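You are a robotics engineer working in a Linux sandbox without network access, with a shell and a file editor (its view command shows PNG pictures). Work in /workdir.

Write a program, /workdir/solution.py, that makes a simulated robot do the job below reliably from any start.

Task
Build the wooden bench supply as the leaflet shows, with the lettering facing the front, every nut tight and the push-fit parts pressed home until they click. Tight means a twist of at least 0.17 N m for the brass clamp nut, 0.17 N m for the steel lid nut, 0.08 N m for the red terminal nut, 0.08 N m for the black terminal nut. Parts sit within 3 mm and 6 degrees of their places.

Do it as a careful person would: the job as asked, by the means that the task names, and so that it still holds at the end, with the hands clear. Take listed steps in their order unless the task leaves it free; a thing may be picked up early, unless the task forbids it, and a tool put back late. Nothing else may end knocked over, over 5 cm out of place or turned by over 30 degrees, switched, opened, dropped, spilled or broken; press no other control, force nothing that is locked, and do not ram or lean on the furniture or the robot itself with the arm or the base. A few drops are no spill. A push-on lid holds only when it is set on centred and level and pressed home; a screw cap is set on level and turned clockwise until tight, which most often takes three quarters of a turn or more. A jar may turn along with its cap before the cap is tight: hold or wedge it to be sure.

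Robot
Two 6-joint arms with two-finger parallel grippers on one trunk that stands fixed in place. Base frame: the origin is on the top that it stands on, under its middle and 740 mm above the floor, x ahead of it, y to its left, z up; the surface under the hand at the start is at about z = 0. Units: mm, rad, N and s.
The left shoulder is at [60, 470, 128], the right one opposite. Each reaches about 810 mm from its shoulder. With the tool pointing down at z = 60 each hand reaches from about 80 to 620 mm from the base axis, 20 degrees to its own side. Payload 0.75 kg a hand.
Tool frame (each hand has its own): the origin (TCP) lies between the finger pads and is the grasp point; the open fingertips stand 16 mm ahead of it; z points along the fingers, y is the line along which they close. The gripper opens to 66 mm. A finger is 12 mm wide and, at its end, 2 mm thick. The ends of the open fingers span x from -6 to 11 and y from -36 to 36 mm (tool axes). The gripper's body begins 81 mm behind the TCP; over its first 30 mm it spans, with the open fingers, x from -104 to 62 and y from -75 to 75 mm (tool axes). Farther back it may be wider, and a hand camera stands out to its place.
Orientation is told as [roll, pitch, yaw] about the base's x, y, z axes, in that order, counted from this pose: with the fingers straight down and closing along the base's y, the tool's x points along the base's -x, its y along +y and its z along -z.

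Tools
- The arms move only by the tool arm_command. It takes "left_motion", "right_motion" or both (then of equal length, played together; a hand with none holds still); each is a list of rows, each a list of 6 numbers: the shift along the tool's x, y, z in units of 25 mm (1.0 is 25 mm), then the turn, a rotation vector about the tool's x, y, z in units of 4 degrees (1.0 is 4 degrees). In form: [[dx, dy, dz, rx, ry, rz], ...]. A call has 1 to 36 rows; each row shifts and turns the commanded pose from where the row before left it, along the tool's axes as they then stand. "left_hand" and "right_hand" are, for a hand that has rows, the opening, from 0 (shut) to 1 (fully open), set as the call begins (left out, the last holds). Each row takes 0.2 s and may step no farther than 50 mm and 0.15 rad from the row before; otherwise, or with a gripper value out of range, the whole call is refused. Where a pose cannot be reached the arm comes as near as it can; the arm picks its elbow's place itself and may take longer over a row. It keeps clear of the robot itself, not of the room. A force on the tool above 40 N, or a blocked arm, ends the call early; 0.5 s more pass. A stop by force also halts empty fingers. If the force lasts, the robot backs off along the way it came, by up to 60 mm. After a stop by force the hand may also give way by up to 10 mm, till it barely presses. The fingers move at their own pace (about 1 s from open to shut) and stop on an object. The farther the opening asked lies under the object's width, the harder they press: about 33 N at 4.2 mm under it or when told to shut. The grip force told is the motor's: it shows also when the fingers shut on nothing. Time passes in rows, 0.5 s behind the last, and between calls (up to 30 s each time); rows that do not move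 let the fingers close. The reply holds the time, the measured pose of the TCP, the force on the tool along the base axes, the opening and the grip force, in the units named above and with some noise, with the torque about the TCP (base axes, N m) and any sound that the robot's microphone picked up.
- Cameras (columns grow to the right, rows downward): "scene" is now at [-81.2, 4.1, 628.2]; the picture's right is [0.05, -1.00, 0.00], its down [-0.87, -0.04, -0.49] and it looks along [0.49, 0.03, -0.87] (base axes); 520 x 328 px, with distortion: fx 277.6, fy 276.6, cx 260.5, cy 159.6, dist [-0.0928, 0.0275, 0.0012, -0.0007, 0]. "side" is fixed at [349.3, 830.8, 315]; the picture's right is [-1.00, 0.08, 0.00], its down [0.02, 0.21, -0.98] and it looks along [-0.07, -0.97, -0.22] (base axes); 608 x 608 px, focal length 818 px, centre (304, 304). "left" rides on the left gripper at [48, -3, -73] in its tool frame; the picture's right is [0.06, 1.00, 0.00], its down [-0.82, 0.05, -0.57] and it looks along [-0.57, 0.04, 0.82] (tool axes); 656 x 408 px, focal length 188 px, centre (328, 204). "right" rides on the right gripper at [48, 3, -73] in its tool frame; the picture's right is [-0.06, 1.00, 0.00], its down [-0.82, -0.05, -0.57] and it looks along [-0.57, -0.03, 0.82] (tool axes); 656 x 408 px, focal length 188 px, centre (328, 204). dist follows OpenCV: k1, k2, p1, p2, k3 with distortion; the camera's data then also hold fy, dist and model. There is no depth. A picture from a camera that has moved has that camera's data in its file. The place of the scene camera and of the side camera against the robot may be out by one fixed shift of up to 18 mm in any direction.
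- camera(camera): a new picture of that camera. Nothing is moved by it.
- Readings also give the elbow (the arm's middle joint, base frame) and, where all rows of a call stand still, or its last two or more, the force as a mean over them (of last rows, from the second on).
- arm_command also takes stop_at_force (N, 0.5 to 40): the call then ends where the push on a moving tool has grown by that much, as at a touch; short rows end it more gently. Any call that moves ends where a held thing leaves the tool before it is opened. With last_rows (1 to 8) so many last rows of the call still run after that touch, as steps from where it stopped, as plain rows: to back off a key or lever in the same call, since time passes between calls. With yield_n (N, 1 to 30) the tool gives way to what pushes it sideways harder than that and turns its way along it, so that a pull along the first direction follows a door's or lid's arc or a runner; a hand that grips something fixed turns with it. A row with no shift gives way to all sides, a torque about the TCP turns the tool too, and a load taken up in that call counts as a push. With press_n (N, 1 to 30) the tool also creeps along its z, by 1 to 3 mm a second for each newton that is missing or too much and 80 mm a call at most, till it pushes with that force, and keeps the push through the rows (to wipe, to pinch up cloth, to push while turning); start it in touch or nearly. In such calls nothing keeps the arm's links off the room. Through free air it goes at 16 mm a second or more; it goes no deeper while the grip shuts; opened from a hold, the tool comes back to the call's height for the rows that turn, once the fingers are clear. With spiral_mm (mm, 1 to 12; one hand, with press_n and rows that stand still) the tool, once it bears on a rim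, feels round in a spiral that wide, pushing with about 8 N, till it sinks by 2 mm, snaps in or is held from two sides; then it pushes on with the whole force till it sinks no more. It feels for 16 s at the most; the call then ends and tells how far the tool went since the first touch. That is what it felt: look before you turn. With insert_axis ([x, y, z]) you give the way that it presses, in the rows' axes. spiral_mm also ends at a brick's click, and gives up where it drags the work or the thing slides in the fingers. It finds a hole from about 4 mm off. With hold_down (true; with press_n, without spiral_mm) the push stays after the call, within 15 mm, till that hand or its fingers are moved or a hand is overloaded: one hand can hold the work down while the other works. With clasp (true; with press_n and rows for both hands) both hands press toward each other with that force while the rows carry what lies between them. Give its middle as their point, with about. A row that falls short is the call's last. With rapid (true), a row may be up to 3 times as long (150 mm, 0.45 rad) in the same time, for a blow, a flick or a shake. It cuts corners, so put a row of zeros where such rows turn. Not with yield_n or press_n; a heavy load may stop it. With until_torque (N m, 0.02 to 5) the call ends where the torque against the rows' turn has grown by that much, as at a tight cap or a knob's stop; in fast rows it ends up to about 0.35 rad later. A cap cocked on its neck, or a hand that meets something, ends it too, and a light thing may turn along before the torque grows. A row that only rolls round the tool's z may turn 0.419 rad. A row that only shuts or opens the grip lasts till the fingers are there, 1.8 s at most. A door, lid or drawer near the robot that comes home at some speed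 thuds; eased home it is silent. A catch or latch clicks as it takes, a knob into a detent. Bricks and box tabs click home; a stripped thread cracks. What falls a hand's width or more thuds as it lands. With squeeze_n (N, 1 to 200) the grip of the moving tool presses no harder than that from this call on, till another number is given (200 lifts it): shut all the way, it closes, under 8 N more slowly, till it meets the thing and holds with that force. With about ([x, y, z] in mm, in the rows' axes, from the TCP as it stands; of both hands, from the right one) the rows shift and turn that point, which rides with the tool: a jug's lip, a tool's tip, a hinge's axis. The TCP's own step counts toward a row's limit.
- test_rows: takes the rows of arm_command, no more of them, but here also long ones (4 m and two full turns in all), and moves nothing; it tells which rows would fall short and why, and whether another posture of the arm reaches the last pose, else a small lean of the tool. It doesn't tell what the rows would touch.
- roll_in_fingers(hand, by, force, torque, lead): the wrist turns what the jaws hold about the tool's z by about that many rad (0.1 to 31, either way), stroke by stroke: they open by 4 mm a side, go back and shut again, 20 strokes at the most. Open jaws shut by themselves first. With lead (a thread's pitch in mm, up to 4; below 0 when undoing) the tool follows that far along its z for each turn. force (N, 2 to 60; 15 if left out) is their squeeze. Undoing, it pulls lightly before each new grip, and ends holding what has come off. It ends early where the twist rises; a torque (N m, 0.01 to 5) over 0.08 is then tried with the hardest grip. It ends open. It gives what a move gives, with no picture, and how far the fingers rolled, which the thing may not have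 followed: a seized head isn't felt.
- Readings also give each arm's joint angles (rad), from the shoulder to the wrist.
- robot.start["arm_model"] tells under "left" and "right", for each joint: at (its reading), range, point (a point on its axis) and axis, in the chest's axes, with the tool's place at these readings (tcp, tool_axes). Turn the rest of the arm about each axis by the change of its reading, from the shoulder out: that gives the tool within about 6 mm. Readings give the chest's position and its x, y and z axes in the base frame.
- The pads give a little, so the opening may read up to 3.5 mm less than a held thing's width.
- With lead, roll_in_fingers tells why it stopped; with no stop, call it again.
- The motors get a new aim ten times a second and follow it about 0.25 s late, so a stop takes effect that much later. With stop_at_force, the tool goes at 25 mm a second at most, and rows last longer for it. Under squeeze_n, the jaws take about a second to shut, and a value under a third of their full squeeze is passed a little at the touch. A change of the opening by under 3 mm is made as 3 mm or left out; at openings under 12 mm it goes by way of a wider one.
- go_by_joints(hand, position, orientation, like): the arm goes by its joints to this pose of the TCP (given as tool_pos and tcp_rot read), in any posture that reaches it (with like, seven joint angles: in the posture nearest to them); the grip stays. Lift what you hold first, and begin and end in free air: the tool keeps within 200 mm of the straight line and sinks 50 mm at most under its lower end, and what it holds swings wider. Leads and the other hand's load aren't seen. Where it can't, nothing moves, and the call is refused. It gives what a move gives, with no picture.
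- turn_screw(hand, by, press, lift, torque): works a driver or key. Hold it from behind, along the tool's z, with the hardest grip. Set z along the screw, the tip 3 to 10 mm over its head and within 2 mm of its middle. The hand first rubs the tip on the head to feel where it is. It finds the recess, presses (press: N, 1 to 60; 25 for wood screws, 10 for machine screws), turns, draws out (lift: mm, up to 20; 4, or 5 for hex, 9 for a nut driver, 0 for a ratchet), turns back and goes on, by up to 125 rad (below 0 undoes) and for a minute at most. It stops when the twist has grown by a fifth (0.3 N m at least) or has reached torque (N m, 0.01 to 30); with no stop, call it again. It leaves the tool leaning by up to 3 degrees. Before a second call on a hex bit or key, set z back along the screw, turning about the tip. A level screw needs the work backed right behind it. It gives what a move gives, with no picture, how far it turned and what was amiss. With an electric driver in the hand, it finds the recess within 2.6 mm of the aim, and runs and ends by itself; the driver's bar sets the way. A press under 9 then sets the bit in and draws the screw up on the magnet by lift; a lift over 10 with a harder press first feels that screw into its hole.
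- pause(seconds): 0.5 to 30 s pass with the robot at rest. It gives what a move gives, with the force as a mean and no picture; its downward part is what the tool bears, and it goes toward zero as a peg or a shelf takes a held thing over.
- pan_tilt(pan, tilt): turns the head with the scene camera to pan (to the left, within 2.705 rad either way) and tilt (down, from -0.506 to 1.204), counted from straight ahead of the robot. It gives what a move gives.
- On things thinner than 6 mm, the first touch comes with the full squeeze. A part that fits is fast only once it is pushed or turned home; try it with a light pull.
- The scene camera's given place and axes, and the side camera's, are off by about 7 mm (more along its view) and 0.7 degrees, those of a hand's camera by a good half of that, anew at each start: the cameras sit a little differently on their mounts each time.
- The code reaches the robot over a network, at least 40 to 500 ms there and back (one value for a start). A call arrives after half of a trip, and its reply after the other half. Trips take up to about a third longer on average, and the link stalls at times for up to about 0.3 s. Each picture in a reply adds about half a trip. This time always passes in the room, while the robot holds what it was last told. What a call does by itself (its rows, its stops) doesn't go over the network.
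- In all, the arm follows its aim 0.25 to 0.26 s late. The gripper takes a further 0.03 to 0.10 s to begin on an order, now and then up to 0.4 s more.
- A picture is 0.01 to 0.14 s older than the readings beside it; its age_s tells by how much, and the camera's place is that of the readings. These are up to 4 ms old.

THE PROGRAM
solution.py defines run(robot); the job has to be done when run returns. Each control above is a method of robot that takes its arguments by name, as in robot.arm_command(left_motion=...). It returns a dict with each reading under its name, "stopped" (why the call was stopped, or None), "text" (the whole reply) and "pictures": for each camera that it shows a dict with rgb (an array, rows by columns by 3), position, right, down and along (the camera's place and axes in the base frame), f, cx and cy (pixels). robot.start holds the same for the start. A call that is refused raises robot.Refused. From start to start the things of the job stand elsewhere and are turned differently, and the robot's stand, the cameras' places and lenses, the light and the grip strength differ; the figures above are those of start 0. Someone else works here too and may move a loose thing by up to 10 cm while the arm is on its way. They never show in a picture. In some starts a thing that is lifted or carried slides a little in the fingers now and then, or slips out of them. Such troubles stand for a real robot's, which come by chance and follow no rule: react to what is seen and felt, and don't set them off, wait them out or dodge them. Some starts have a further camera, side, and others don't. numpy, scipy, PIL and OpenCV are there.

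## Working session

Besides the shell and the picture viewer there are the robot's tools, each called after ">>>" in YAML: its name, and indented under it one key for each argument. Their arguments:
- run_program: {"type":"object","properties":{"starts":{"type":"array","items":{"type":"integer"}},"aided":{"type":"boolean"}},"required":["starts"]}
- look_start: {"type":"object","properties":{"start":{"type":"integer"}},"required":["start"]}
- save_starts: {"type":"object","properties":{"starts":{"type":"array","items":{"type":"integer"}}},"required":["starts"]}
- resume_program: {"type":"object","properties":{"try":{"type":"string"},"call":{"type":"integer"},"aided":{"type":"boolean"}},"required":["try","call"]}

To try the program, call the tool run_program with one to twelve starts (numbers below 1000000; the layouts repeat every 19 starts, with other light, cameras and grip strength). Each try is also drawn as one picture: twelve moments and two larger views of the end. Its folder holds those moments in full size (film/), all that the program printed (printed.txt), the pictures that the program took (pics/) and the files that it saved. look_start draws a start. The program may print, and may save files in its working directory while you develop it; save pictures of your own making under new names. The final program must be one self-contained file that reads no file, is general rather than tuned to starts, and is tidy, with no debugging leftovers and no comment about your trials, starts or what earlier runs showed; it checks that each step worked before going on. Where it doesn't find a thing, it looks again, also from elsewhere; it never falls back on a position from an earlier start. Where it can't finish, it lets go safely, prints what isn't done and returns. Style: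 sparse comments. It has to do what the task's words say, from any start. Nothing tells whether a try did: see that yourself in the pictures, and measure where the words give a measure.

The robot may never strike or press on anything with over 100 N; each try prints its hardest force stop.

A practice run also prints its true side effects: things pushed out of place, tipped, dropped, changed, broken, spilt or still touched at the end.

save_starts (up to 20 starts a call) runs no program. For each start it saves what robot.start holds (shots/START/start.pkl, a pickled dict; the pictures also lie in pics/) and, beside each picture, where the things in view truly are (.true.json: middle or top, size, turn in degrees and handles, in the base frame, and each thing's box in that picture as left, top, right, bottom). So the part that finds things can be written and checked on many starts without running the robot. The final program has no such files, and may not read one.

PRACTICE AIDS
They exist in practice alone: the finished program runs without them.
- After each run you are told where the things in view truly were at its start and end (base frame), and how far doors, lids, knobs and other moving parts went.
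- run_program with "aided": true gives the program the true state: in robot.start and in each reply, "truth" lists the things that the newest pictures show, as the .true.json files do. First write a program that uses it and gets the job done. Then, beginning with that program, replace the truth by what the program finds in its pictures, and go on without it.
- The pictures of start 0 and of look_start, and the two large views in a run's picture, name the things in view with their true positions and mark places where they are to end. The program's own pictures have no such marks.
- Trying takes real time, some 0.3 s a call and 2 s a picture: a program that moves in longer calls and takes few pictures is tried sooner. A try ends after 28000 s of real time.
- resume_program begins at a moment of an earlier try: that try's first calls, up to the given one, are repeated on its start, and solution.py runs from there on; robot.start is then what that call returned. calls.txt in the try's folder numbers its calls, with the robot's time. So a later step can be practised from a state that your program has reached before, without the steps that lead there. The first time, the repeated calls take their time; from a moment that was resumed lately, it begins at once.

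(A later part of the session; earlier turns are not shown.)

```bash
cd /workdir; cat src/l_hands.py
```

```text
# ---------------------------------------------------------------- handling parts

SURVEY = [(150, 60, 0), (300, 60, 0), (430, 60, 0), (430, 220, 0), (430, 380, 0), (290, 380, 0), (290, 220, 0),
          (150, 220, 0), (200, 330, 90), (160, 160, 150)]
FAR = [(550, 380, 0), (550, 260, 0), (520, 140, 0)]
BESIDE = [(-40, 45), (-40, -45), (-55, 0), (-25, 70), (-25, -70), (55, 0)]
WIDE = [(0, 105), (0, -105), (40, 90), (40, -90)]
SLIDES = [(0, 3, 0), (0, 7, 0), (0, -4, 0), (4, 0, 0), (-4, 0, 0), (0, 1, 10), (0, 1, -10), (0, 2, 22), (0, 2, -22)]


class Hands:
    """Looking at parts, taking them and letting them go."""

    def __init__(self, robot):
        self.link, self.world = Link(robot), World()
        self.arms = [Arm(self.link, hand) for hand in SIDE]
        self.planner = Planner(self.world, self.arms)

    def other(self, arm):
        return self.arms[1 - self.arms.index(arm)]

    def go(self, arm, goal):
        if not arm.move(*self.world.route(arm, goal, self.other(arm).bulk)):
            raise Trouble(f'the {arm.hand} arm was stopped on its way')

    def park(self, arm):
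        if not arm.parked:
            self.go(arm, home(arm.hand))

    def views_from(self, arm, places):
        """Views from high over some (x, y, yaw)."""
        views = []
        self.park(self.other(arm))
        arm.grip(66)
        for x, y, yaw in places:
            T = within_reach(arm.hand, tool((x, y, 165), yaw, -10))
            if slack(arm.hand, T) > 0 and self.world.room(arm, T, self.world.placed()) > MARGIN:
                self.go(arm, T)
                views.append(arm.look())
        return views

    def survey(self, places):
        return [view for arm in self.arms for s in [SIDE[arm.hand]]
                for view in self.views_from(arm, [(x, -s * y, s * yaw) for x, y, yaw in places])]

    def views_around(self, point):
        """Views by the nearer free hand of the surroundings of a point."""
        arm = min((arm for arm in self.arms if not arm.held), key=lambda arm: norm(point - shoulder(arm.hand)))
        places = np.array([(-60, 70), (-60, -70), (50, -70), (50, 70), (0, 0)]) + point[:2]
        return self.views_from(arm, [(x, y, 0) for x, y in np.clip(places, (130, -400), (560, 400))])

    def find(self, part):
        """Looks for a part near where it was last, then all over the table."""
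        if part.last_seen is not None:
            point = apply(part.last_seen, part.shape.middle)
            Finder(self.world, self.views_around(point), square(point, 190)).find(part)
        if part.local is None:
            finder = Finder(self.world, self.survey(SURVEY + FAR))
            finder.find(part)
            if part.local is None:
                for other in self.world.alike(part):
                    if other.parent is None:
                        other.lose()
                finder.find_all()
        if part.local is None:
            raise Trouble(f'the {part.name} was not found')

    def find_case(self):
        case, work = self.world.case, self.world.work()
        views = self.views_around(case.middle)
        yaws = heading(case.pose[:3, 0]) + np.arange(-48, 49, 6)
        guesses = [T for _, T in Mosaic(views, 40, square(case.middle, 240), 3.0).search(work, np.eye(4), yaws, 4)]
        prior = belief((20, 20, 1.5), (0.5, 0.5, 15))
        fit = max((Fit(work, views, T, prior, (), (16, 10, 6, 3, 2), spacing=4) for T in [case.pose, *guesses]), key=lambda f: f.score)
        if fit.score > 0.22:
            case.pose = fit.pose

    def look_beside(self, arm, T, rise):
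        """Views from beside a working pose; from farther out if the hand holds something large."""
        views, obstacles = [], self.world.placed()
        places, count = (WIDE, 2) if arm.held and arm.held.shape.radius > 100 else (BESIDE, 1)
        flat = lean(T[:3, 2], -Z) @ T[:3, :3]
        for more, aside in itertools.product((15, 45, 80), places):
            eye = frame(T[:3, 3] + flat[:, :2] @ aside + Z * (rise + more), T)
            if len(views) < count and slack(arm.hand, eye) > 0 and self.world.room(arm, eye, obstacles) > MARGIN:
                self.go(arm, eye)
                views.append(arm.look())
        return views

    def look_down(self, arm, T, rise):
        self.go(arm, within_reach(arm.hand, raised(T, rise)))
        return arm.look()

    def fit(self, thing, views, prior, anchor, guess=None, spans=(8, 4, 2)):
        others = self.world.near(apply(anchor, thing.shape.middle), thing.shape.radius + 80, thing)
        return Fit(thing.shape, views, anchor if guess is None else guess, prior, others, spans, anchor)

    def measure(self, part, views):
        """Refines the poses of a loose part and its neighbours; tells whether it is still there."""
        finder = Finder(self.world, views)
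        for neighbour in self.world.loose(part, 35.0):
            score, T = finder.judge(neighbour, neighbour.pose)
            if score > FOUND:
                neighbour.pose = T
        score, T = finder.polish(part, *finder.judge(part, part.pose))
        if score > 0.8 * FOUND:
            part.pose = T
        return score > 0.8 * FOUND

    def track(self, host, views, mm=3.0, search=True):
        """Moves the case, with all that is on it, to where the views show it, and above all one of its members."""
        case, work = self.world.case, self.world.work()
        others = self.world.near(case.middle, 200, case, *self.world.members[0])
        level = shift(*case.pose[:2, 3]) @ spin(Z, heading(case.pose[:3, 0]))
        fit = Fit(work, views, case.pose, belief((mm, mm, 1.5), (0.5, 0.5, mm / 1.5)), others, (6, 3, 2), level, 3.5)
        pivot = shift(*views[-1].tool[:3, 3])
        for reach, turn in ((7, 7), (16, 14), (28, 22)):
            if fit.score > 0.3 or not search:
                break
            guesses = [shift(*rot(Z * k * np.pi / 3) @ X * reach) @ level for k in range(6)]
            guesses += [pivot @ spin(Z, turn * k) @ inv(pivot) @ level for k in SIDES]
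            prior = belief((20, 20, 1.5), (0.5, 0.5, 15))
            fit = max(fit, *(Fit(work, views, g, prior, others, (16, 10, 6, 3, 2), spacing=4) for g in guesses), key=lambda f: f.score)
        if fit.score > 0.2 and fit.count > 60:
            case.pose = fit.pose
        elif search:
            self.find_case()
            raise Trouble('the case was not seen where it had been')
        if host is not case:
            case.pose = self.fit(host, views, belief(0.8, 0.4), host.pose, spans=(3, 2)).pose @ inv(host.local)
        return fit

    def clear_height(self, arm, part, T):
        """How far above a working pose the open hand is clear of everything."""
        top, obstacles = part.top - apply(T, (0, 0, 16.5))[2], self.world.placed()
        return next((h for h in top + np.arange(20, 80, 10) if self.world.room(arm, raised(T, h), obstacles) > 7), top + 80)

    def approach(self, arm, part, grip):
        """Brings the open hand over a grip and returns the views on the way."""
        self.park(self.other(arm))
        arm.grip(66)
        T = part.pose @ grip.pose
        rise = self.clear_height(arm, part, T)
        return self.look_beside(arm, T, rise) + [self.look_down(arm, T, rise)]

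    def fetch(self, part, arm, grip, leeway):
        """Lifts a loose part; tells whether it lay as it should for this grip, within some leeway in the grip's cost."""
        cost = self.planner.pick_cost(part, grip)
        if not self.measure(part, self.approach(arm, part, grip)):
            part.phantoms.append(part.pose)
            part.lose()
            return False
        if self.planner.pick_cost(part, grip) > cost + leeway or reach_cost(arm.hand, part.pose @ grip.pose) == np.inf:
            return False
        self.pick(arm, part, grip)
        arm.lift(25 + part.engaged * (part.entry - part.height), 5.0)
        part.slid = self.check_hold(arm, arm.look()).score < 0.2 and part.way == 'screw'
        if part.slid:
            raise Trouble(f'the {part.name} does not lie squarely in the fingers')
        return True

    def pick(self, arm, part, grip):
        part.last_seen, T = part.pose, part.pose @ grip.pose
        tips = apply(T, (0, 0, 16.5))[2]
        arm.grip(grip.opening)
        arm.line(raised(T, max(part.top - tips + 5, 9)), 6.0)
        arm.line(raised(T, 8), 4.0)
        arm.close_in(T, within=0.6, tries=7)
        if not 1.2 < tips < part.top - 2:
            arm.dip(1.5, 1.5)
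        if norm(gap6(arm.pose, T)[:3]) > 6:
            self.planner.failed += [T, T]
            raise Trouble(f'the hand did not get to the {part.name}')
        self.clasp(arm, part, grip)

    def clasp(self, arm, part, grip):
        """Shuts the fingers, which centre the part between them."""
        gap = arm.grip(0)
        if not max(grip.width - 4.5, 0.5) < gap < grip.width + 2.5:
            self.planner.failed.append(part.pose @ grip.pose)
            arm.grip(grip.opening)
            raise Trouble(f'the {part.name} did not come between the fingers')
        arm.held, arm.width, arm.hold, arm.clarity = part, grip.width, grip, 0.0
        part.attach(arm)
        point = apply(part.local, grip.point)
        squared = frame(point * (1, 0, 1), lean(part.local[:3, :3] @ grip.pose[:3, 1], Y))
        part.local = squared @ shift(*-point) @ part.local

    def check_hold(self, arm, view, pushed=False):
        """Refines how a part lies in the fingers, where it may have slid; a panel seen edge on does not show that."""
        part, T, edge_on = arm.held, view.tool @ arm.held.local, arm.held.thin and view.arm is arm
        tilt = 1.0 if part.way == 'screw' else 2.5
        spreads = ((0.05, 0.25, 0.05), (0.6, 0.05, 0.6)) if edge_on else ((1.5, 0.25, 1.0 + pushed), (0.6, tilt, 0.6))
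        prior = belief(*spreads, view.tool, apply(view.tool, (0, 0, 12)) - T[:3, 3])
        others = self.world.near(T[:3, 3], part.shape.radius + 80)
        fit, still = (Fit(part.shape, [view], T, prior * k, others) for k in (1, 400))
        slides = [view.tool @ shift(x, 0, 12 + z) @ spin(Y, turn) @ shift(z=-12) @ part.local for x, z, turn in SLIDES if not edge_on]

        def merit(f):
            return f.score * min(f.count / max(still.count, 1), 1) - 0.003 * norm(gap6(T, f.pose)[3:]) / DEG

        slid = max([fit, *(Fit(part.shape, [view], guess, prior, others) for guess in slides)], key=merit)
        trust = 1 if merit(fit) > 1.15 * still.score + 0.03 else min(fit.score / 0.45, 1) ** 2
        if merit(slid) > 1.15 * max(merit(fit), still.score) + 0.03:
            fit, trust = slid, 1
        part.local = nudge(part.local, trust * gap6(part.local, inv(view.tool) @ fit.pose))
        if part.name == 'capacitor':
            if ends_swapped([view], view.tool @ part.local) and not part.slid:
                part.local, part.slid = part.local @ shift(z=30) @ UPSIDE_DOWN, True
                raise Trouble('the capacitor is held the wrong way up')
            part.local = part.local @ spin(Z, stripe_turn(view, view.tool @ part.local))
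        view.hide([(fingers(view.gap), view.tool), (part.shape, view.tool @ part.local)])
        arm.clarity = max(arm.clarity, fit.score * (view.arm is arm))
        return fit

    def release(self, arm, parent=None, spare=9):
        part = arm.held
        arm.relax()
        part.attach(parent)
        arm.held = None
        arm.grip(arm.width + spare)

    def put_down(self, arm, Q):
        part = arm.held
        self.check_hold(arm, self.look_down(arm, Q @ inv(part.local), 30))
        T = Q @ inv(part.local)
        arm.line(raised(T, 10), 4.0)
        arm.close_in(T, apply(part.local, part.shape.middle), 2.0, 1.5, 3)
        arm.dip(5, 2)
        if arm.pose[2, 3] > T[2, 3] + 8:
            self.planner.failed.append(T)
            raise Trouble(f'the {part.name} did not get down to the table')
        self.release(arm)
        part.pose = part.nearest_rest(part.pose) if part.rests else Q
        arm.lift(30)

    def stow(self, arm):
        plan = self.planner.resting(arm)
        if not plan:
            raise Trouble(f'no place was found for the {arm.held.name}')
        self.park(self.other(arm))
        self.put_down(arm, *plan)

    def meet(self, giver, part, taken, H):
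        """Brings a carried part to pose H and grips it there with the other hand too."""
        taker = self.other(giver)
        self.go(giver, H @ inv(part.local))
        self.check_hold(giver, giver.look())
        taker.grip(taken.opening)
        self.go(taker, backed(part.pose @ taken.pose, 50))
        P, held, others = part.pose, part.local, [(fingers(round(giver.gap)), giver.pose)]
        for back in (20, 0):
            view = taker.look()
            fit = max((Fit(part.shape, [view], shift(*d) @ P, belief(3, 1.5), others, anchor=P)
                       for d in 4 * np.array([0 * X, X, -X, Y, -Y, Z, -Z])), key=lambda f: f.score)
            P = fit.pose
            taker.line(backed(P @ taken.pose, back), 4.0)
        taker.settle(P @ taken.pose)
        part.pose = P
        try:
            self.clasp(taker, part, taken)
        except Trouble:
            part.local = held
            taker.line(backed(taker.pose, 50), 6.0)
            raise
        return taker

    def hand_over(self, giver, given, taken, H):
        taker = self.meet(giver, giver.held, taken, H)
        giver.held = None
        giver.relax()
        giver.grip(given.opening)
        giver.line(backed(giver.pose, 50), 6.0)
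        self.park(giver)
        self.check_hold(taker, taker.look())

    def take(self, part):
        """Gets a part into a hand with a grip that can seat it, by way of the other hand or the table if need be."""
        planner = self.planner
        if not planner.finals(part, 1):
            raise Trouble(f'the seat of the {part.name} is out of reach')
        for leeway in range(2, 32, 3):
            for arm in sorted(self.arms, key=lambda arm: arm.held is part):
                if arm.held is part and arm.hold in seat_grips(part):
                    return arm
                passing = arm.held is part and planner.handover(part, (arm, arm.hold))
                if passing:
                    self.hand_over(*passing)
                    return self.other(arm)
                if arm.held:
                    self.stow(arm)
            if part.local is None:
                self.find(part)
            blockers = self.world.covers(part)
            direct = not blockers and planner.direct(part)[1]
            passing = not blockers and not direct and part.low and planner.handover(part)
            if direct or passing:
                self.fetch(part, *(direct or passing[:2]), leeway)
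            else:
                self.rearrange(part, blockers, leeway)
        raise Trouble(f'the {part.name} could not be taken')

    def rearrange(self, part, blockers, leeway):
        """Lays a part down anew, or else what is in its way."""
        moved, plan = part, not blockers and part.rests and self.planner.closer(part)[1]
        for blocker in blockers or self.world.loose(part, 40.0):
            if not plan and blocker.rests:
                moved, plan = blocker, self.planner.aside(blocker)[1]
        part.shuffles += 1
        if not plan or part.shuffles > 8:
            part.phantoms.append(part.pose)
            part.lose()
            self.planner.failed.clear()
            raise Trouble(f'the {part.name} did not come free' if plan else f'no grip was found for the {part.name}')
        if self.fetch(moved, *plan[:2], leeway):
            self.put_down(plan[0], plan[2])

    def slide_case(self):
        """Draws the case closer if its nuts would be out of easy reach."""
        case, plan = self.world.case, self.planner.case_move()
        if plan:
            arm, grip, goal = plan
            self.track(case, self.approach(arm, case, grip))
            self.pick(arm, case, grip)
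            arm.line(goal @ inv(case.local), 3.0, free=False)
            self.release(arm)
            arm.lift(50)
            arm.grip(66)
            self.track(case, [arm.look()], 5.0)
```

```bash
cd /workdir; cat src/m_seat.py src/n_job.py
```

```text
# ---------------------------------------------------------------- seating and fixing parts

PROBES = [(0, 0), (0, 0), *circle(0, 0, 1.4, 6), (0, 0), *circle(0, 0, 2.6, 9)]
EFFORTS = [(2, 0), (4, 0), (5, 1.2), (8, 2), (11, 2)]
PITCH, STROKES = 1.0, 26


class Assembly(Hands):
    """Bringing a held part onto its seat and fixing it there."""

    def observe(self, arm):
        part, view = arm.held, arm.look()
        part.slid = self.check_hold(arm, view, pushed=True).score < 0.25 * arm.clarity and not part.entered
        if part.slid:
            raise Trouble(f'the {part.name} has slid in the fingers')
        self.track(part.host, [view], 1.5, search=False)
        if part.thin:
            self.watch(arm)

    def watch(self, arm):
        """Has the other hand see from the side how a panel hangs over the case."""
        part, case, watcher = arm.held, self.world.case, self.other(arm)
        if watcher.parked:
            post = self.planner.lookout(watcher, arm)
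            if not post:
                return
            watcher.grip(66)
            with contextlib.suppress(Trouble):
                self.go(watcher, *post)
        view = watcher.look()
        view.hide([watcher.bulk[0], *arm.bulk])
        others = [*self.world.near(case.middle, 200, case, *self.world.members[0]), (part.shape, part.pose)]
        fit = Fit(self.world.work(), [view], case.pose, belief((3, 3, 2), (0.5, 0.5, 1)), others)
        if fit.score > 0.25:
            view.pose, view.tool = case.pose @ inv(fit.pose) @ view.pose, arm.pose
            self.check_hold(arm, view)

    @staticmethod
    def seat_pose(arm):
        """The tool's pose at which the held part sits on its seat."""
        return arm.held.seated @ inv(arm.held.local)

    def present(self, arm):
        """Brings the held part over its seat, with a first look at the work from a safe height."""
        part = arm.held
        self.park(self.other(arm))
        part.turn, = self.planner.seating(arm, part, arm.hold)[1] or (part.turn,)
        rise, views = part.entry + 16, []
        safe = self.world.case.top - apply(part.seated, part.shape.corners)[:, 2].min()
        for height in (safe, rise) if safe > rise + 20 else (rise,):
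            for view in self.look_beside(arm, self.seat_pose(arm), height):
                self.check_hold(arm, view)
                views.append(view)
            if views:
                self.track(self.world.case, views)
        views.append(self.look_down(arm, self.seat_pose(arm), rise))
        self.check_hold(arm, views[-1])
        self.track(part.host, views[-3 if part.name == 'lid' else -2:], search=len(views) == 1)
        if part.thin:
            self.watch(arm)

    def engage(self, arm):
        """Feels the held part into the mouth of its seat."""
        part = self.link.awaited = arm.held
        deep = part.entry - part.lead
        arm.line(raised(self.seat_pose(arm), part.entry + 9), 4.0)
        for k, probe in enumerate(PROBES):
            arm.close_in(shift(*probe, part.entry) @ self.seat_pose(arm), part.local[:3, 3], 3.0, 0.6, 7)
            arm.dip(np.clip(part.height - max(deep, part.entry - 2.5), 1, 9), 2)
            for mm, newtons, wiggle in ((0.5, 2.5, 2.5), (2, 5, 0), (2, 6, 2))[:3 if k % 3 == 1 else 2]:
                if part.height > deep and not part.fast:
                    arm.dip(mm, newtons, wiggle)
            if part.height < max(part.entry - 1.5, part.inside + 1) or k % 3 == 0:
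                self.observe(arm)
            if part.engaged and not part.entered and part.height < part.entry - 1.2:
                self.coax(arm)
            if part.entered:
                return
            arm.dip(-5)
        raise Trouble(f'the {part.name} would not go in')

    def coax(self, arm):
        """Helps on a part that is almost in; a panel with one end in its groove is eased toward that end."""
        part = arm.held
        if part.thin:
            rising = np.sign((inv(part.seated) @ part.pose)[2, 0]) * part.seated[:3, 0]
            arm.line(shift(*-3 * rising) @ arm.pose, free=False)
            arm.dip(1.5, 2, 2.5)
        else:
            arm.dip(2, 8, 1.5)
        self.observe(arm)

    def lower(self, arm):
        """Takes an engaged part down its guide, and eases it on where it sticks."""
        part, stalls = arm.held, 0
        for _ in range(30):
            before = part.height
            if before < part.drop + 1.0 or stalls == len(EFFORTS):
                break
            if before > part.drop + 7 and stalls < 2:
                arm.line(raised(self.seat_pose(arm), max(before - 8, part.drop + 4)), 3.0, free=False)
                stalls = 1
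            else:
                arm.dip(min(before - part.drop, 6), *EFFORTS[stalls])
            stalls = 0 if before - part.height > 4 else stalls + 1
            if stalls == 3 and part.height > part.drop + 4:
                self.observe(arm)
                T = raised(self.seat_pose(arm), part.height)
                if part.misfit(part.pose)[0] > 2:
                    arm.dip(-3)
                    arm.close_in(T, part.local[:3, 3], 1.0, 0.7, 5)
                else:
                    arm.line(raised(T, 1), 3.0, free=False)
        if part.thin or not part.entered:
            self.observe(arm)

    @staticmethod
    def push(arm, part, travel, most):
        """Pushes harder and harder, until the part clicks, the fingers slide or the force is at its limit."""
        for newtons, wiggle in ((5, 0), (10, 0), (13, 1), (18, 0), (23, 0), (27, 0), (31, 0), (36, 0), (42, 0), (50, 0)):
            if part.fast or arm.get('ft_force')[2] > most or travel() < -2:
                break
            if not arm.dip(np.clip(travel(), 0, 2 if newtons > 5 else 8), newtons, wiggle):
                break

    def let_go(self, arm):
        part = arm.held
        self.release(arm, part.host)
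        part.pose = raised(part.seated, 0 if part.fast else max(part.height, 0))
        arm.lift(max(part.top - arm.pose[2, 3] + 24, 30))

    def press(self, part, most):
        """Presses a part down with the fingertips; returns the arm that did it and how high it felt the part to be."""
        options = [(g.cost + reach_cost(arm.hand, part.pose @ g.pose), arm, g) for arm in self.arms for g in press_grips(part)]
        plan = cheapest(options, lambda arm, g: self.planner.crowding(part, part.pose, g, g.width))[1]
        if not plan:
            raise Trouble(f'the {part.name} cannot be pressed')
        arm, grip = plan
        self.inspect(part, self.approach(arm, part, grip))
        arm.grip(grip.width)
        arm.line(raised(part.pose @ grip.pose, 8), 6.0)
        arm.close_in(part.pose @ grip.pose, within=0.8, tries=4)
        bottom = (part.seated @ grip.pose)[2, 3] - 3.5
        self.push(arm, part, lambda: max(arm.pose[2, 3] - bottom, 0), most)
        felt = arm.pose[2, 3] - bottom
        arm.relax()
        arm.lift(30)
        return arm, felt

    def inspect(self, part, views):
        """Sees how a part lies on its seat."""
        case, covers = self.world.case, part.name == 'lid'
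        if covers:
            seen = self.fit(part, views, belief((6, 6, 3), 3), part.pose, spans=(12, 6, 3)).pose
            case.pose = shift(*seen[:2, 3], case.pose[2, 3]) @ spin(Z, heading(seen[:3, 0]))
        self.track(part.host, views, 2.0, search=not covers)
        prior = belief((1.5, 1.5, 3), (0.2 if part.thin else 2, 2, 0.1 if part.turns is ANY_TURN else 2), part.seated)
        guesses = [raised(part.seated, z) for z in {3, round(part.height), *range(0, int(part.entry), 6)}]
        fit = max((self.fit(part, views, prior, g, spans=(6, 3, 2)) for g in guesses), key=lambda f: f.score)
        part.pose = fit.pose
        if fit.score < 0.08 or not part.engaged:
            part.lose()
            raise Trouble(f'the {part.name} is not on its seat')
        return fit

    def seen_home(self, arm, part, mm, degrees):
        arm.grip(66)
        self.inspect(part, [arm.look(), *self.look_beside(arm, arm.pose, 0)])
        _, high, turned = part.misfit(part.pose)
        return high < mm and turned < degrees

    def secure(self, part):
        """Presses a part that was let go until it clicks or, if it is no push fit, is felt or seen to be home."""
        self.link.awaited = part
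        for most, mm in ((12 + 4 * part.thin, 2.0), (20 + 4 * part.thin, 2.6)) if part.way == 'set' else ((29, None), (35, None)):
            arm, felt = self.press(part, most)
            if part.fast or part.thin and abs(felt) < 2.2 or mm and self.seen_home(arm, part, mm, 4.5):
                return
        raise Trouble(f'the {part.name} did not go home')

    def nut_height(self, arm, nut):
        """Looks at a nut that stands free on its stud."""
        view = arm.look()
        self.track(nut.host, [view], 2.0)
        guesses = [nut.pose, *(raised(nut.seated, z) for z in np.arange(0, nut.entry + 2, 2))]
        fits = [self.fit(nut, [view], belief((0.4, 0.4, 2.5), 0.3), g, spans=(4, 2)) for g in guesses]
        nut.pose = max(fits, key=lambda f: f.score - 0.005 * abs(nut.misfit(f.pose)[1] - nut.height)).pose
        height = nut.height
        nut.pose = raised(nut.seated, max(height, 0))
        return height

    def screw(self, arm, nut):
        """Runs an engaged nut down stroke by stroke, until it resists on its seat in several grips running."""
        height, grip = nut.height, arm.hold
        askew = gap6(inv(grip.pose), nut.local)
        centred = norm(askew[:2]) < 1.3 and tilt_of(nut.pose[:3, 2], -arm.pose[:3, 2]) < 4
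        for k in range(STROKES):
            start, twist = arm.rolled, 0.0
            try:
                if k > 2 and height > nut.drop - 0.8 and not nut.twists:
                    arm.dip(0.5, 4, 1.5, gap=0)
                twist = centred and self.stroke(arm, nut, height)
            except Trouble:
                if arm.held or arm.rolled < start + 0.2:
                    raise
            finally:
                turned, drift = arm.rolled - start, nut.misfit(nut.pose)[0] if arm.held else np.inf
                height -= PITCH * turned / (2 * np.pi)
                nut.attach(nut.host, raised(nut.seat, max(height, 0)))
                arm.held = None
            resisted = twist or drift > 3.5 and 0.2 < turned < 1.2
            centred, nut.twists = True, [*nut.twists, twist] if resisted else []
            arm.relax()
            if twist or drift > 2.5:
                arm.grip(grip.width + 8)
                if len(nut.twists) > 1 and max(nut.twists) > (nut.proof if len(nut.twists) < 4 else nut.torque) and height < 4:
                    return arm.lift(30)
            if drift > 2.5:
                self.centre(arm, nut, grip)
            arm.roll(-ROLL, gap=grip.width + 8)
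            height = self.centre(arm, nut, grip)
            arm.held = nut
            nut.attach(arm)
        raise Trouble(f'the {nut.name} did not come tight')

    def centre(self, arm, nut, grip):
        """Brings the open fingers squarely around a nut on its stud; returns the nut's height."""
        height, T = self.nut_height(arm, nut), nut.pose @ grip.pose
        T = forward(arm.hand, np.r_[arm.solve(T)[:5], arm.q[5]])
        if norm(gap6(arm.pose @ shift(z=12), T @ shift(z=12))[:3] * (1, 1, 0.5)) > 0.9 or tilt_of(T[:3, 2], arm.pose[:3, 2]) > 2:
            arm.close_in(T, within=0.5, tries=3)
        return height

    def stroke(self, arm, nut, height):
        """Turns a nut, in short steps where it may meet its seat; returns the twist that it bore there, if any."""
        free = not nut.twists
        arm.dip(0.5 * free, free * (5 if height > nut.drop - 1.5 else 2), gap=0)
        if free and height > 2.4:
            free = arm.roll(min(arm.rolled + (height - 2.3) / PITCH * 2 * np.pi, ROLL), 0.2, still=2, until_torque=0.12)
            if free:
                arm.drags.append(arm.twist)
        drag = np.median(arm.drags or [0.11])
        while arm.rolled < ROLL - 0.35 and nut.misfit(nut.pose)[0] < 3.5:
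            twist = not free and self.tighten(arm, nut, drag)
            if twist:
                return twist
            before = nut.middle
            arm.roll(min(arm.rolled + 0.5, ROLL), 0.17, still=2)
            free = arm.twist < drag + 0.05 and norm((nut.middle - before)[:2]) < 1.6
        return 0.0

    @staticmethod
    def tighten(arm, nut, drag):
        """Twists on in small steps, short of where the fingers walk off; returns the most that the nut bore, if it held out."""
        twists = [arm.twist - drag]
        arm.dip(0, 4)
        start = nut.middle
        while len(twists) < 8 and arm.rolled < ROLL and norm((nut.middle - start)[:2]) < 1.2:
            most, idle = max(twists), len(twists) > 2 and twists[-1] < 0.04 and not nut.twists
            if idle or most > nut.proof + 0.02 or most > max(nut.torque, twists[-1] + 0.05):
                break
            arm.roll(arm.rolled + 0.09, 0.09, still=2)
            twists.append(arm.twist - drag)
        return max(twists) if max(twists) > 0.6 * nut.proof else 0.0
# ---------------------------------------------------------------- the job

ATTEMPTS = 9


class Job(Assembly):
    def prepare(self):
        world = self.world
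        world.case.pose, views = calibrate(self.link, self.arms, world.case.shape)
        world.case_start = world.case.pose
        views += self.survey(SURVEY)
        for arm in self.arms:
            own = [view for view in views if view.arm is arm]
            gains = white_balance(own)
            arm.gains = arm.gains * gains
            for view in own:
                view.balance(gains)
        ELBOW_OUT['right'] = max(ELBOW_OUT['right'], wall_distance(views) - 560)
        world.add_fixture('leaflet', leaflet_solids(Mosaic(views, 0)))
        Finder(world, views).find_all()

    def resume(self, part):
        """Takes hold again of a part that was left in the mouth of its seat; returns the arm, if one can."""
        plan = self.planner.direct(part)[1]
        if plan:
            arm, grip = plan
            self.inspect(part, self.approach(arm, part, grip))
            self.pick(arm, part, grip)
            return arm
        if part.way == 'screw':
            raise Trouble(f'the {part.name} is out of reach on its stud')
        return None

    def fit_part(self, part, afresh):
        """Takes a part from wherever it is to its seat and fixes it there; afresh, it is first drawn out of that seat."""
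        if part.local is None:
            self.find(part)
        wedged = part.thin and part.height < part.drop + 2
        resumed = part.engaged and not isinstance(part.parent, Arm) and (part.way == 'screw' or wedged or not afresh)
        if resumed:
            part.attach(part.host)
            part.turn = min(part.turns, key=lambda turn: abs(wrap(heading(part.local[:3, 0]) - turn)))
            if part.way == 'push' or wedged:
                return self.secure(part)
        if not any(arm.held for arm in self.arms):
            self.slide_case()
        arm = resumed and self.resume(part)
        if not arm:
            arm = self.take(part)
            self.present(arm)
            self.engage(arm)
        if part.way == 'push':
            self.push(arm, part, lambda: part.height, 24)
            if not part.fast:
                self.observe(arm)
        else:
            self.lower(arm)
        if not (part.entered or part.engaged and part.way == 'screw'):
            raise Trouble(f'the {part.name} stood beside its place')
        if part.way == 'screw':
            if tilt_of(arm.pose[:3, 2], -Z) > 8 and not resumed:
                self.let_go(arm)
                return self.fit_part(part, False)
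            return self.screw(arm, part)
        self.park(self.other(arm))
        self.let_go(arm)
        if not (part.fast or part.way == 'set' and not part.thin and self.seen_home(arm, part, 1.8, 2.4)):
            self.secure(part)

    def back_off(self):
        """Leaves in its seat whatever has got there, and lifts the hands clear."""
        for arm in self.arms:
            with contextlib.suppress(Trouble):
                if arm.held is self.world.case:
                    self.release(arm)
                elif arm.held and (arm.held.entered or arm.held.engaged and arm.held.way == 'screw'):
                    self.let_go(arm)
                elif not arm.parked:
                    arm.relax()
                    if not arm.held:
                        arm.grip(arm.gap + 8)
                    arm.lift(np.clip(200 - arm.pose[2, 3], 0, 45))

    def install(self, part):
        """Fits a part, and tries again from whatever state a mishap leaves."""
        for attempt in range(ATTEMPTS):
            try:
                if (attempt % 3 == 2 or part.slid) and isinstance(part.parent, Arm):
                    self.stow(part.parent)
                    if part.slid:
                        part.lose()
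                part.slid = False
                self.fit_part(part, attempt % 3 == 0)
                break
            except Trouble as trouble:
                print(f'While fitting the {part.name}: {trouble}.')
                self.back_off()
            if part.fast:
                break
        else:
            raise Trouble(f'the {part.name} could not be fitted')
        part.attach(part.host, part.seat @ spin(Z, part.turn))
        part.done, self.link.awaited = True, None

    def finish(self):
        """Lays down what the hands still hold and takes them clear."""
        self.back_off()
        for arm in self.arms:
            with contextlib.suppress(Trouble):
                if arm.held:
                    self.stow(arm)
            with contextlib.suppress(Trouble):
                if arm.held:
                    self.release(arm)
                    arm.lift(40)
                self.park(arm)
        left = [part.name for part in self.world.parts if not part.done]
        print('Not done: ' + ', '.join(left) + '.' if left else 'The bench supply is built.')


def run(robot):
    job = Job(robot)
    try:
        job.prepare()
        for part in job.world.parts:
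            job.install(part)
    except Trouble as trouble:
        print(f'Stopped: {trouble}.')
    finally:
        job.finish()
```

```bash
cd /workdir; cat src/i_kit.py src/b_kin.py; cat nt.sh res.sh; cat xdev.py | head -120
```

```text
# ---------------------------------------------------------------- the parts and their places

ROUND = [rot(Z * a * DEG) @ Y for a in range(0, 180, 15)]
ANY_TURN = range(0, 360, 15)
FACES = [UPSIDE_DOWN, *(spin(axis, 86 * k) for axis in (X, Y) for k in SIDES)]


class Thing:
    """A shape with a pose that rides on a parent: another thing, an arm, or none for the table.

    rests: the ways in which it is laid down, the usual one first; falls: other ways in which it may come to lie;
    racked: where the rack may hold it.
    A pinch is (point, closing axes, width).
    """

    def __init__(self, name, solids, pinches=(), rests=(UPRIGHT,), racked=None, rolls=False):
        self.name, self.shape = name, Shape(solids, matt=name == 'transformer')
        self.pinches, self.rests, self.racked, self.rolls = pinches, [self.grounded(T) for T in rests], racked, rolls
        self.falls = [self.grounded(T) for T in FACES
                      if self.shape.radius < 30 and all(tilt_of(T[2, :3], rest[2, :3]) > 45 for rest in rests)
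                      and not (rolls and abs(T[2, 2]) < 0.7)]
        self.parent, self.local, self.last_seen, self.phantoms = None, None, None, []
        self.way, self.turns, self.done, self.thin = 'set', (0,), False, False

    @property
    def pose(self):
        return self.local if self.parent is None else self.parent.pose @ self.local

    @pose.setter
    def pose(self, T):
        self.local = T if self.parent is None else inv(self.parent.pose) @ T

    @property
    def middle(self):
        return apply(self.pose, self.shape.middle)

    @property
    def top(self):
        return apply(self.pose, self.shape.corners)[:, 2].max()

    def grounded(self, T):
        """The pose of like tilt in which the thing lies on the table, over the origin."""
        return shift(*-apply(T, self.shape.middle)[:2], -apply(T, self.shape.corners)[:, 2].min()) @ T

    def nearest_rest(self, T):
        """The pose on the table that is most like T."""
        ups = [rest[2, :3] for rest in self.rests + self.falls] + [T[2, :3] * (1, 1, 0)] * int(self.rolls and abs(T[2, 2]) < 0.7)
        R = lean(T[:3, :3] @ min(ups, key=lambda up: tilt_of(up, T[2, :3])), Z) @ T[:3, :3]
        return shift(*apply(T, self.shape.middle)[:2]) @ self.grounded(frame(R=R))

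    def looks_round(self, T):
        return self.turns is ANY_TURN and abs(T[2, 2]) > 0.9

    def attach(self, parent, local=None):
        self.local = (self.pose if parent is None else inv(parent.pose) @ self.pose) if local is None else local
        self.parent = parent

    def lose(self):
        self.last_seen = self.pose
        self.parent, self.local = None, None


class Part(Thing):
    """A part with its seat on a host.

    way: how it is fixed; entry: how far above the seat it first meets the host; lead: how much deeper it is surely in;
    turns: the turns that fit; drop: how far above the seat it slides on by itself or meets its thread;
    low: pinches that leave its top free for the other hand; spare: pinches that only serve to carry it.
    """

    def __init__(self, name, solids, host, seat, way, entry, lead, pinches, turns=(0,), low=(), spare=(),
                 torque=0.0, drop=0.0, **more):
        super().__init__(name, solids, pinches, **more)
        self.host, self.seat, self.way, self.entry, self.lead = host, shift(*seat), way, entry, lead
        self.turns, self.turn, self.low, self.spare, self.torque, self.drop = turns, 0, low, spare, torque, drop
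        self.thin, self.proof = pinches[0][2] < 4, max(1.2 * torque, 0.15)
        self.inside = max(entry - 0.8 * lead, drop + 1.5)
        self.fast, self.slid, self.twists, self.shuffles = False, False, [], 0

    @property
    def seated(self):
        return self.host.pose @ self.seat @ spin(Z, self.turn)

    @property
    def height(self):
        return (inv(self.seated) @ self.pose)[2, 3]

    @property
    def lift(self):
        """How far its most raised corner is above its place."""
        return (apply(inv(self.seated) @ self.pose, self.shape.corners) - self.shape.corners)[:, 2].max()

    def misfit(self, T):
        """How far a pose is beside the seat, above it, and turned from it in degrees."""
        D = inv(self.seated) @ T
        turned = 0 if self.turns is ANY_TURN else min(abs(wrap(heading(D[:3, 0]) + self.turn - a)) for a in self.turns)
        return norm(D[:2, 3]), D[2, 3], max(tilt_of(D[:3, 2]), turned)

    @property
    def engaged(self):
        """Whether the part is in the mouth of its seat or deeper."""
        aside, high, turned = self.misfit(self.pose)
        return aside < (4 if high > self.entry - 15 else 7) and -5 < high < self.inside + self.lead / 2 and turned < 12

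    @property
    def entered(self):
        """Whether it is so deep that it stays when let go."""
        return self.fast or self.engaged and self.height < self.inside and self.lift < self.inside + max(0.4 * self.lead, 0.8)


def round_part(name, solids, host, seat, way, entry, lead, *heights, rests=(UPRIGHT, ON_SIDE, UPSIDE_DOWN), **more):
    width = 2 * max(norm(s.low[:, :2], axis=1).mean() for s in solids) - 0.2
    pinches = [((0, 0, height), ROUND, width) for height in heights]
    return Part(name, solids, host, seat, way, entry, lead, pinches, ANY_TURN, rests=rests, rolls=True, **more)


def panel(name, colour, case, y, slot, **more):
    return Part(name, [box(-69.5, 69.5, -1.5, 1.5, 0, 60, colour)], case, (0, y, 12), 'set', 60, 5,
                [((x, 0, 30), [Y], 3) for x in (0, -20, 20)], low=[((x, 0, 48), [Y], 3) for x in (-45, 45)],
                drop=16, rests=(), racked=shift(0, slot, 6), **more)


def kit():
    """The case and its parts, in the leaflet's order."""
    case = Thing('case', case_solids(), [((70.5 * k, y, 62), [X], 9) for y in (0, -30, 25) for k in SIDES])
    board = Part('board', board_solids(), case, (0, -36, 22.6), 'set', 6, 3, [((0, -11, 8), [X], 9.6), ((0, -11, 10), [Y], 15.4)])
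    lid = Part('lid', lid_solids(), case, (0, 0, 78), 'set', 20, 5, [((x, 34.5, 22.5), [Y], 11.5) for x in (0, -10, 10)])
    parts = [
        round_part('transformer', transformer_solids(), case, (0, 42, 13), 'set', 44, 5, 20, rests=(UPRIGHT, ON_SIDE)),
        round_part('disc', disc_solids(), case, (0, 42, 43), 'set', 14, 4, 3, 5.2, drop=3.5,
                   spare=[((0, 0, 7.2), ROUND, 19)], racked=shift(-28, -209, 16)),
        round_part('brass nut', nut_solids(11.65, 4.3, 16, BRASS), case, (0, 42, 47), 'screw', 10, 2, 10.5, torque=0.17, drop=6.5),
        board,
        Part('heat sink', sink_solids(), board, (24, 0, 0), 'push', 5, 3, [((0, 2, 23), [X], 32)],
             low=[((0, 1, 6), [X], 32)], spare=[((0, 3, 15), [Z], 30)], rests=[spin(X, 103), spin(X, -90)]),
        Part('capacitor', capacitor_solids(), board, (-22, 0, 0), 'push', 5, 3, [((0, 0, 23), ROUND, 22)],
             low=[((0, 0, 6), ROUND, 22)], spare=[((0, 0, 13), [Z], 33.5)], rests=[ON_SIDE], rolls=True),
        panel('back panel', BLACK, case, 79, 45, turns=(0, 180)),
        panel('front panel', CREAM, case, -79, 0),
        lid,
        *(round_part('lid nut', nut_solids(10.68, 4, 15, STEEL), lid, (54 * k, 62, 0), 'screw', 14.3, 4, 10,
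                     torque=0.17, drop=3) for k in SIDES),
        Part('outlet', outlet_solids(), lid, (8, -12, 0), 'push', 12, 4,
             [((0, 0, 6), [Y], 16), ((0, 0, 6), [X], 23.6)], (0, 180), spare=[((0, 3, -2), [Z], 20)],
             rests=[spin(X, 79), UPRIGHT, UPSIDE_DOWN]),
        Part('voltmeter', voltmeter_solids(), lid, (-35.65, -12, 0), 'push', 14, 4, [((0, 0, 6), [Y], 29.8), ((0, 0, 6), [X], 48.6)],
             rests=[UPRIGHT, spin(X, 82), spin(X, -82), UPSIDE_DOWN]),
        Part('switch', switch_solids(), lid, (43.85, -12, 0), 'push', 12, 4, [((0, 0, 6), [Y], 22), ((0, 0, 6), [X], 16)],
             spare=[((3, 0, -1), [Z], 22)], rests=[spin(Y, -82), UPRIGHT, spin(Y, 82)]),
        *(round_part(name, nut_solids(8.1, 4.5, 18.2, colour), lid, (x, -58, 4.1), 'screw', 11, 3, 14, torque=0.08, drop=5)
          for name, colour, x in (('red nut', RED, -48), ('black nut', BLACK, -8))),
        round_part('knob', knob_solids(), lid, (44, -58, 2), 'push', 11.5, 2.5, 11)]
    return case, parts
# ---------------------------------------------------------------- arm geometry

SIDE = {'left': -1, 'right': 1}
UPPER, CRANK, FORE, HAND = 305.94, 0.1974, 300.0, 199.8
JOINT_LOW = np.array([-3.05, -1.81, 0.035, -3.05, -1.83, -3.05])
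JOINT_HIGH = np.array([3.05, 1.22, 3.10, 3.05, 2.199, 3.05])
OVERSTRETCHED, STRETCHED, FOLDED = 0.43, 0.6, 2.7
ELBOW_OUT = {'left': 150.0, 'right': 25.0}


def shoulder(hand):
    return np.array([60.0, -470.0 * SIDE[hand], 128.0])


def links(hand, q):
    """The frames behind each of the six joints; the last one is the tool's."""
    s = SIDE[hand]
    waist = frame(shoulder(hand), rot(Z * s * q[0]))
    upper = waist @ frame(R=rot(Y * q[1]))
    elbow = upper @ frame(UPPER * np.array([np.sin(CRANK), 0, np.cos(CRANK)]), rot(Y * q[2]))
    fore = elbow @ frame(Z * FORE, rot(Z * s * q[3]))
    wrist = fore @ frame(R=rot(Y * q[4]))
    return waist, upper, elbow, fore, wrist, wrist @ frame(Z * HAND, rot(Z * s * q[5]))


def forward(hand, q):
    return links(hand, q)[-1]


def joints(hand, T):
    """Joint angles of the elbow-up posture for a tool pose, or None beyond the arm's length."""
    s = SIDE[hand]
    w = T[:3, 3] - HAND * T[:3, 2] - shoulder(hand)
    d = norm(w)
    if not 60 < d < UPPER + FORE - 0.5:
        return None
    turn = np.arctan2(w[1], w[0])
    upper = np.arctan2(np.hypot(w[0], w[1]), w[2]) - np.arccos((UPPER ** 2 + d ** 2 - FORE ** 2) / (2 * UPPER * d))
    fore = upper + np.arccos((d ** 2 - UPPER ** 2 - FORE ** 2) / (2 * UPPER * FORE))
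    W = (rot(Z * turn) @ rot(Y * fore)).T @ T[:3, :3]
    return np.array([s * turn, upper - CRANK, fore - upper + CRANK, s * np.arctan2(W[1, 2], W[0, 2]),
                     np.arccos(np.clip(W[2, 2], -1, 1)), s * np.arctan2(W[2, 1], -W[2, 0])])


def elbow_room(hand, q):
    """How much farther the elbow may swing out, toward a wall beside the table."""
    return ELBOW_OUT[hand] + UPPER * np.sin(q[1] + CRANK) * np.sin(q[0])


def post_room(hand, T):
    """How much closer the forearm may come to the camera post."""
    start = shoulder(hand)[:2]
    span = T[:2, 3] - HAND * T[:2, 2] - start
    return norm(start + span * np.clip(-(start @ span) / (span @ span), 0, 1)) - 55


def base_room(hand, T):
    """How much closer the gripper may come to the arm's own base."""
    points = apply(T, [(0, 0, 0), (0, 0, -100), (0, 55, -29), (0, -55, -29)]) - shoulder(hand)
    return max((norm(points[:, :2], axis=1) - (135, 165, 108, 108)).min(), points[1, 2] - 90)


def slack(hand, T, stretched=STRETCHED):
    """How far a tool pose is from the arm's limits, in rad; below 0 it is out of reach."""
    q = joints(hand, T)
    if q is None:
        return -1.0
    return min((q - JOINT_LOW).min(), (JOINT_HIGH - q).min(), q[2] - stretched, FOLDED - q[2], q[4] - 0.25, 1.7 - abs(q[3]),
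               elbow_room(hand, q) / 100, post_room(hand, T) / 300, base_room(hand, T) / 200)


def jacobian(hand, q):
    """How each joint shifts and turns the tool."""
    frames = links(hand, q)
    axes = np.array([T[:3, k] for T, k in zip(frames, (2, 1, 1, 2, 1, 2))])
    axes[[0, 3, 5]] *= SIDE[hand]
    return np.c_[np.cross(axes, frames[-1][:3, 3] - np.array([T[:3, 3] for T in frames])), axes].T


def tool(p, yaw=0.0, pitch=0.0, roll=0.0):
    """A tool pose counted from fingers down, with the camera on the side away from the yaw."""
    return frame(p, rot(Z * yaw * DEG) @ rot(Y * pitch * DEG) @ rot(X * roll * DEG) @ DOWN)


def within_reach(hand, T, stretched=STRETCHED):
    """Leans the tool outward or inward about its point until the arm can hold it there."""
    out = unit(np.cross(T[:3, 3] - shoulder(hand), Z))
    for degrees in sorted(range(-58, 60, 2), key=abs):
        leaned = frame(T[:3, 3], rot(out * degrees * DEG) @ T[:3, :3])
        q = joints(hand, leaned)
        if q is not None and q[2] > stretched and q[4] < JOINT_HIGH[4] - 0.03 and elbow_room(hand, q) > 0:
            return leaned
    return T
#!/bin/bash
# nt.sh run from to [filter-out]
awk -v a=$2 -v b=$3 '{if (match($0,/^#[0-9]+/)) n=substr($0,2,RLENGTH-1)+0; if(n>=a&&n<=b) print}' /workdir/runs/*$1/notes.txt | grep -v "${4:-^ck}" | sed 's/  */ /g; s/\[ /[/g; s/-0\. /0 /g; s/\. / /g; s/\.\]/]/g' | cut -c1-120
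#!/bin/bash
# res.sh run tag script : resume from a checkpoint
cd /workdir; p=$(ls -d runs/$1* | tail -1); echo /workdir/$p/ck_$2.pkl > resume.txt; python3 build.py xdev.py xskill.py $3
python3 -c "
import pickle;print('$p'[5:],pickle.load(open('$p/ck_$2.pkl','rb'))['n'])"
np.set_printoptions(precision=1,suppress=True,linewidth=200)
import pickle,os,re,time
NAMES={'transformer':'ring transformer','disc':'steel clamp disc','brass nut':'brass clamp nut','board':'green regulator board','heat sink':'finned heat sink','capacitor':'blue smoothing capacitor','back panel':'black back panel','front panel':'cream front panel','lid':'plywood supply lid','lid nut':'steel lid nut','voltmeter':'black panel voltmeter','outlet':'blue charging outlet','switch':'red rocker switch','knob':'white voltage knob','case':'plywood supply case'}
def pack(v,tag):
    return dict(tag=tag,h=v.arm.hand,png=cv2.imencode('.png',v.rgb)[1],gains=np.ones(3),pose=v.pose,tool=v.tool,gap=v.gap,f=v.f,centre=v.centre)
def g6(A,B): return gap6(A,B)*[1,1,1,1/DEG,1/DEG,1/DEG]
class Overtime(Exception): pass
LIMIT=[1e18]
class Spy:
    def __init__(s,robot,n=0): s.r,s.n,s.start,s.Refused,s.truth,s.log=robot,n,robot.start,robot.Refused,robot.start.get('truth',[]),open('log.txt','w');s.rec=open('rec.pkl','wb')
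    def __getattr__(s,k):
        def f(**a):
            if time.time()>LIMIT[0]: raise Overtime()
            s.n+=1;r=getattr(s.r,k)(**a)
            if k!='camera': pickle.dump((s.n,k,a,{x:y for x,y in r.items() if x not in('pictures','truth','text')}),s.rec);s.rec.flush()
            if r.get('truth'):
                s.truth=r['truth']
                for t in s.truth:
                    if 'case' in t['name']:
                        c=np.r_[t['centre'][:2],t['yaw']]
                        if 'c' in vars(s) and abs(c-s.c).max()>1.5: note('   ! case moved',c-s.c,'by call',s.n);abs(c-s.c).max()>8 and print('   ! case moved',c-s.c,'by call',s.n)
                        if 'c' not in vars(s) or abs(c-s.c).max()>1.5: s.c=c
            if re.search('crack|thud',r['text']): print('  #',s.n,extra(r)[-60:])
            if k!='camera': s.log.write(f"#{s.n} {k} { {x:(len(y) if x.endswith('motion') else y) for x,y in a.items()} }\n{r['text']}\n");s.log.flush()
            return r
        return f
def extra(r): return ' | '.join(l for l in r['text'].split('\n') if not re.match(r'(time_s|left[_ ]|right[_ ]|chest|head pan|stops so far|$)',l))
def note(*a):
    with open('notes.txt','a') as f: print(*a,file=f)
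SHOTS=[0]
def shot(name,views,items,size=330):
    ims=[]
    for view in views:
        uvs=[view.project(apply(T,Outline(view,s,T,(),1.5).points)) for s,T in items]
        u=uvs[0] if len(uvs[0]) else np.array([[0,0],view.size]);c=(u.min(0)+u.max(0))/2;r=max((u.max(0)-u.min(0)).max()/2+14,30);k=size/2/r
        im=cv2.warpAffine(np.clip(view.rgb[...,::-1],0,255).astype(np.uint8),np.array([[-k,0,size/2+c[0]*k],[0,-k,size/2+c[1]*k]]),(size,size),flags=cv2.INTER_CUBIC)
        for j,uv in enumerate(uvs):
            for p in np.rint((c-uv)*k+size/2).astype(int):
                if 0<=p.min() and p.max()<size: im[p[1],p[0]]=[(0,255,255),(255,0,255),(255,255,0)][j%3]
        for col,w in(((0,0,0),3),((255,255,255),1)): cv2.putText(im,name,(3,14),0,.45,col,w)
        ims.append(im)
    SHOTS[0]+=1;os.makedirs('o',exist_ok=True);cv2.imwrite(f'o/{SHOTS[0]:03d}_{name.split()[0]}.png',np.hstack(ims))
def save(job,tag):
    ids={id(t):k for k,t in enumerate(job.world.things+job.arms)}
    pickle.dump(dict(n=job.link.robot.n,arms=[{k:v for k,v in vars(a).items() if k not in('link','held','hold')} for a in job.arms],held=[ids.get(id(a.held)) for a in job.arms],holds=[a.hold and vars(a.hold) for a in job.arms],
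        things=[(ids.get(id(t.parent)),{k:v for k,v in vars(t).items() if k in('local','done','turn','fast','last_seen')}) for t in job.world.things],elbow=dict(ELBOW_OUT),start=job.world.case_start,
        leaflet=[(s.low,s.high) for t in job.world.things if t.name=='leaflet' for s in t.shape.solids]),open(f'ck_{tag}.pkl','wb'));note('ck',tag,job.link.robot.n)
def load_job(job,d):
    job.world.case_start=d.get('start',d['things'][0][1]['local'])
    if d['leaflet']: job.world.add_fixture('leaflet',[Solid(a,b,WHITE) for a,b in d['leaflet']])
    allt=job.world.things+job.arms;ELBOW_OUT.update(d['elbow'])
    for a,v,h,g in zip(job.arms,d['arms'],d['held'],d['holds']):
        vars(a).update(v);a.held=None if h is None else allt[h]
        if g:
            a.hold=Grip.__new__(Grip);vars(a.hold).update(g)
            if h is not None and hasattr(allt[h],'seat'): a.hold=next((k for k in seat_grips(allt[h]) if np.allclose(k.pose,a.hold.pose)),a.hold)
    for t,(p,v) in zip(job.world.things,d['things']): vars(t).update(v);t.parent=None if p is None else allt[p]
    return job
def restore(robot,path):
    d=pickle.load(open(path,'rb'));spy=Spy(robot,d['n']);spy.start=dict(robot.start,pictures={h:spy.camera(camera=h)['pictures'][h] for h in SIDE})
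    if 'left_tool_pos' not in spy.start: spy.start=dict(spy.pause(seconds=.5),pictures=spy.start['pictures'])
    return load_job(Job(spy),d)
def tpose(t): return shift(*t['centre'][:2])@spin(Z,t['yaw'])
def from_truth(job,tr):
    W=job.world;tr=list(tr)
    for p in W.parts:
        t=next((t for t in tr if t['name']==NAMES.get(p.name)),None)
        if t is None: continue
        tr.remove(t);T=tpose(t)@shift(z=t['foot_top_z'][0])
        p.pose=T@{'board':shift(z=1.6),'lid':shift(z=7),'voltmeter':shift(z=14),'heat sink':shift(z=9)@spin(X,103)@shift(z=-12.5),'capacitor':shift(0,12.5,11)@spin(X,90),
          'switch':shift(z=7.7)@spin(Y,-82),'outlet':shift(0,-2,7.8)@spin(X,79)}.get(p.name,np.eye(4))
        if p.name=='front panel': W.rack.pose=tpose(t)
    for p in W.parts:
        if p.name in('heat sink','capacitor','switch','outlet') and p.local is not None:
            T=p.nearest_rest(p.pose);p.pose=raised(T,min(W.support(p,T),6))
def true_in_case(job,name):
    r=job.link.robot;r.camera(camera='scene');c=[t for t in r.truth if t['name']==NAMES['case']][0]
    return [(apply(inv(tpose(c)),t['centre']).round(1).tolist(),'yaw',round(wrap(t['yaw']-c['yaw'])),'tilt',t['tilt'],t['foot_top_z']) for t in r.truth if t['name']==NAMES[name]],c['centre'][:2],c['yaw']
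def part(job,name,k=0): return [p for p in job.world.parts if p.name==name][k]
```

```bash
cd /workdir; for s in 190 192 195 196 197 198 199 200 201 204 206 207; do echo "== $s"; grep -E "While|Stopped|Not done|built" runs/043_start$s/printed.txt | cut -c1-140 | uniq -c; done
```

```text
== 190
== 192
== 195
== 196
== 197
== 198
== 199
== 200
== 201
== 204
== 206
== 207
```

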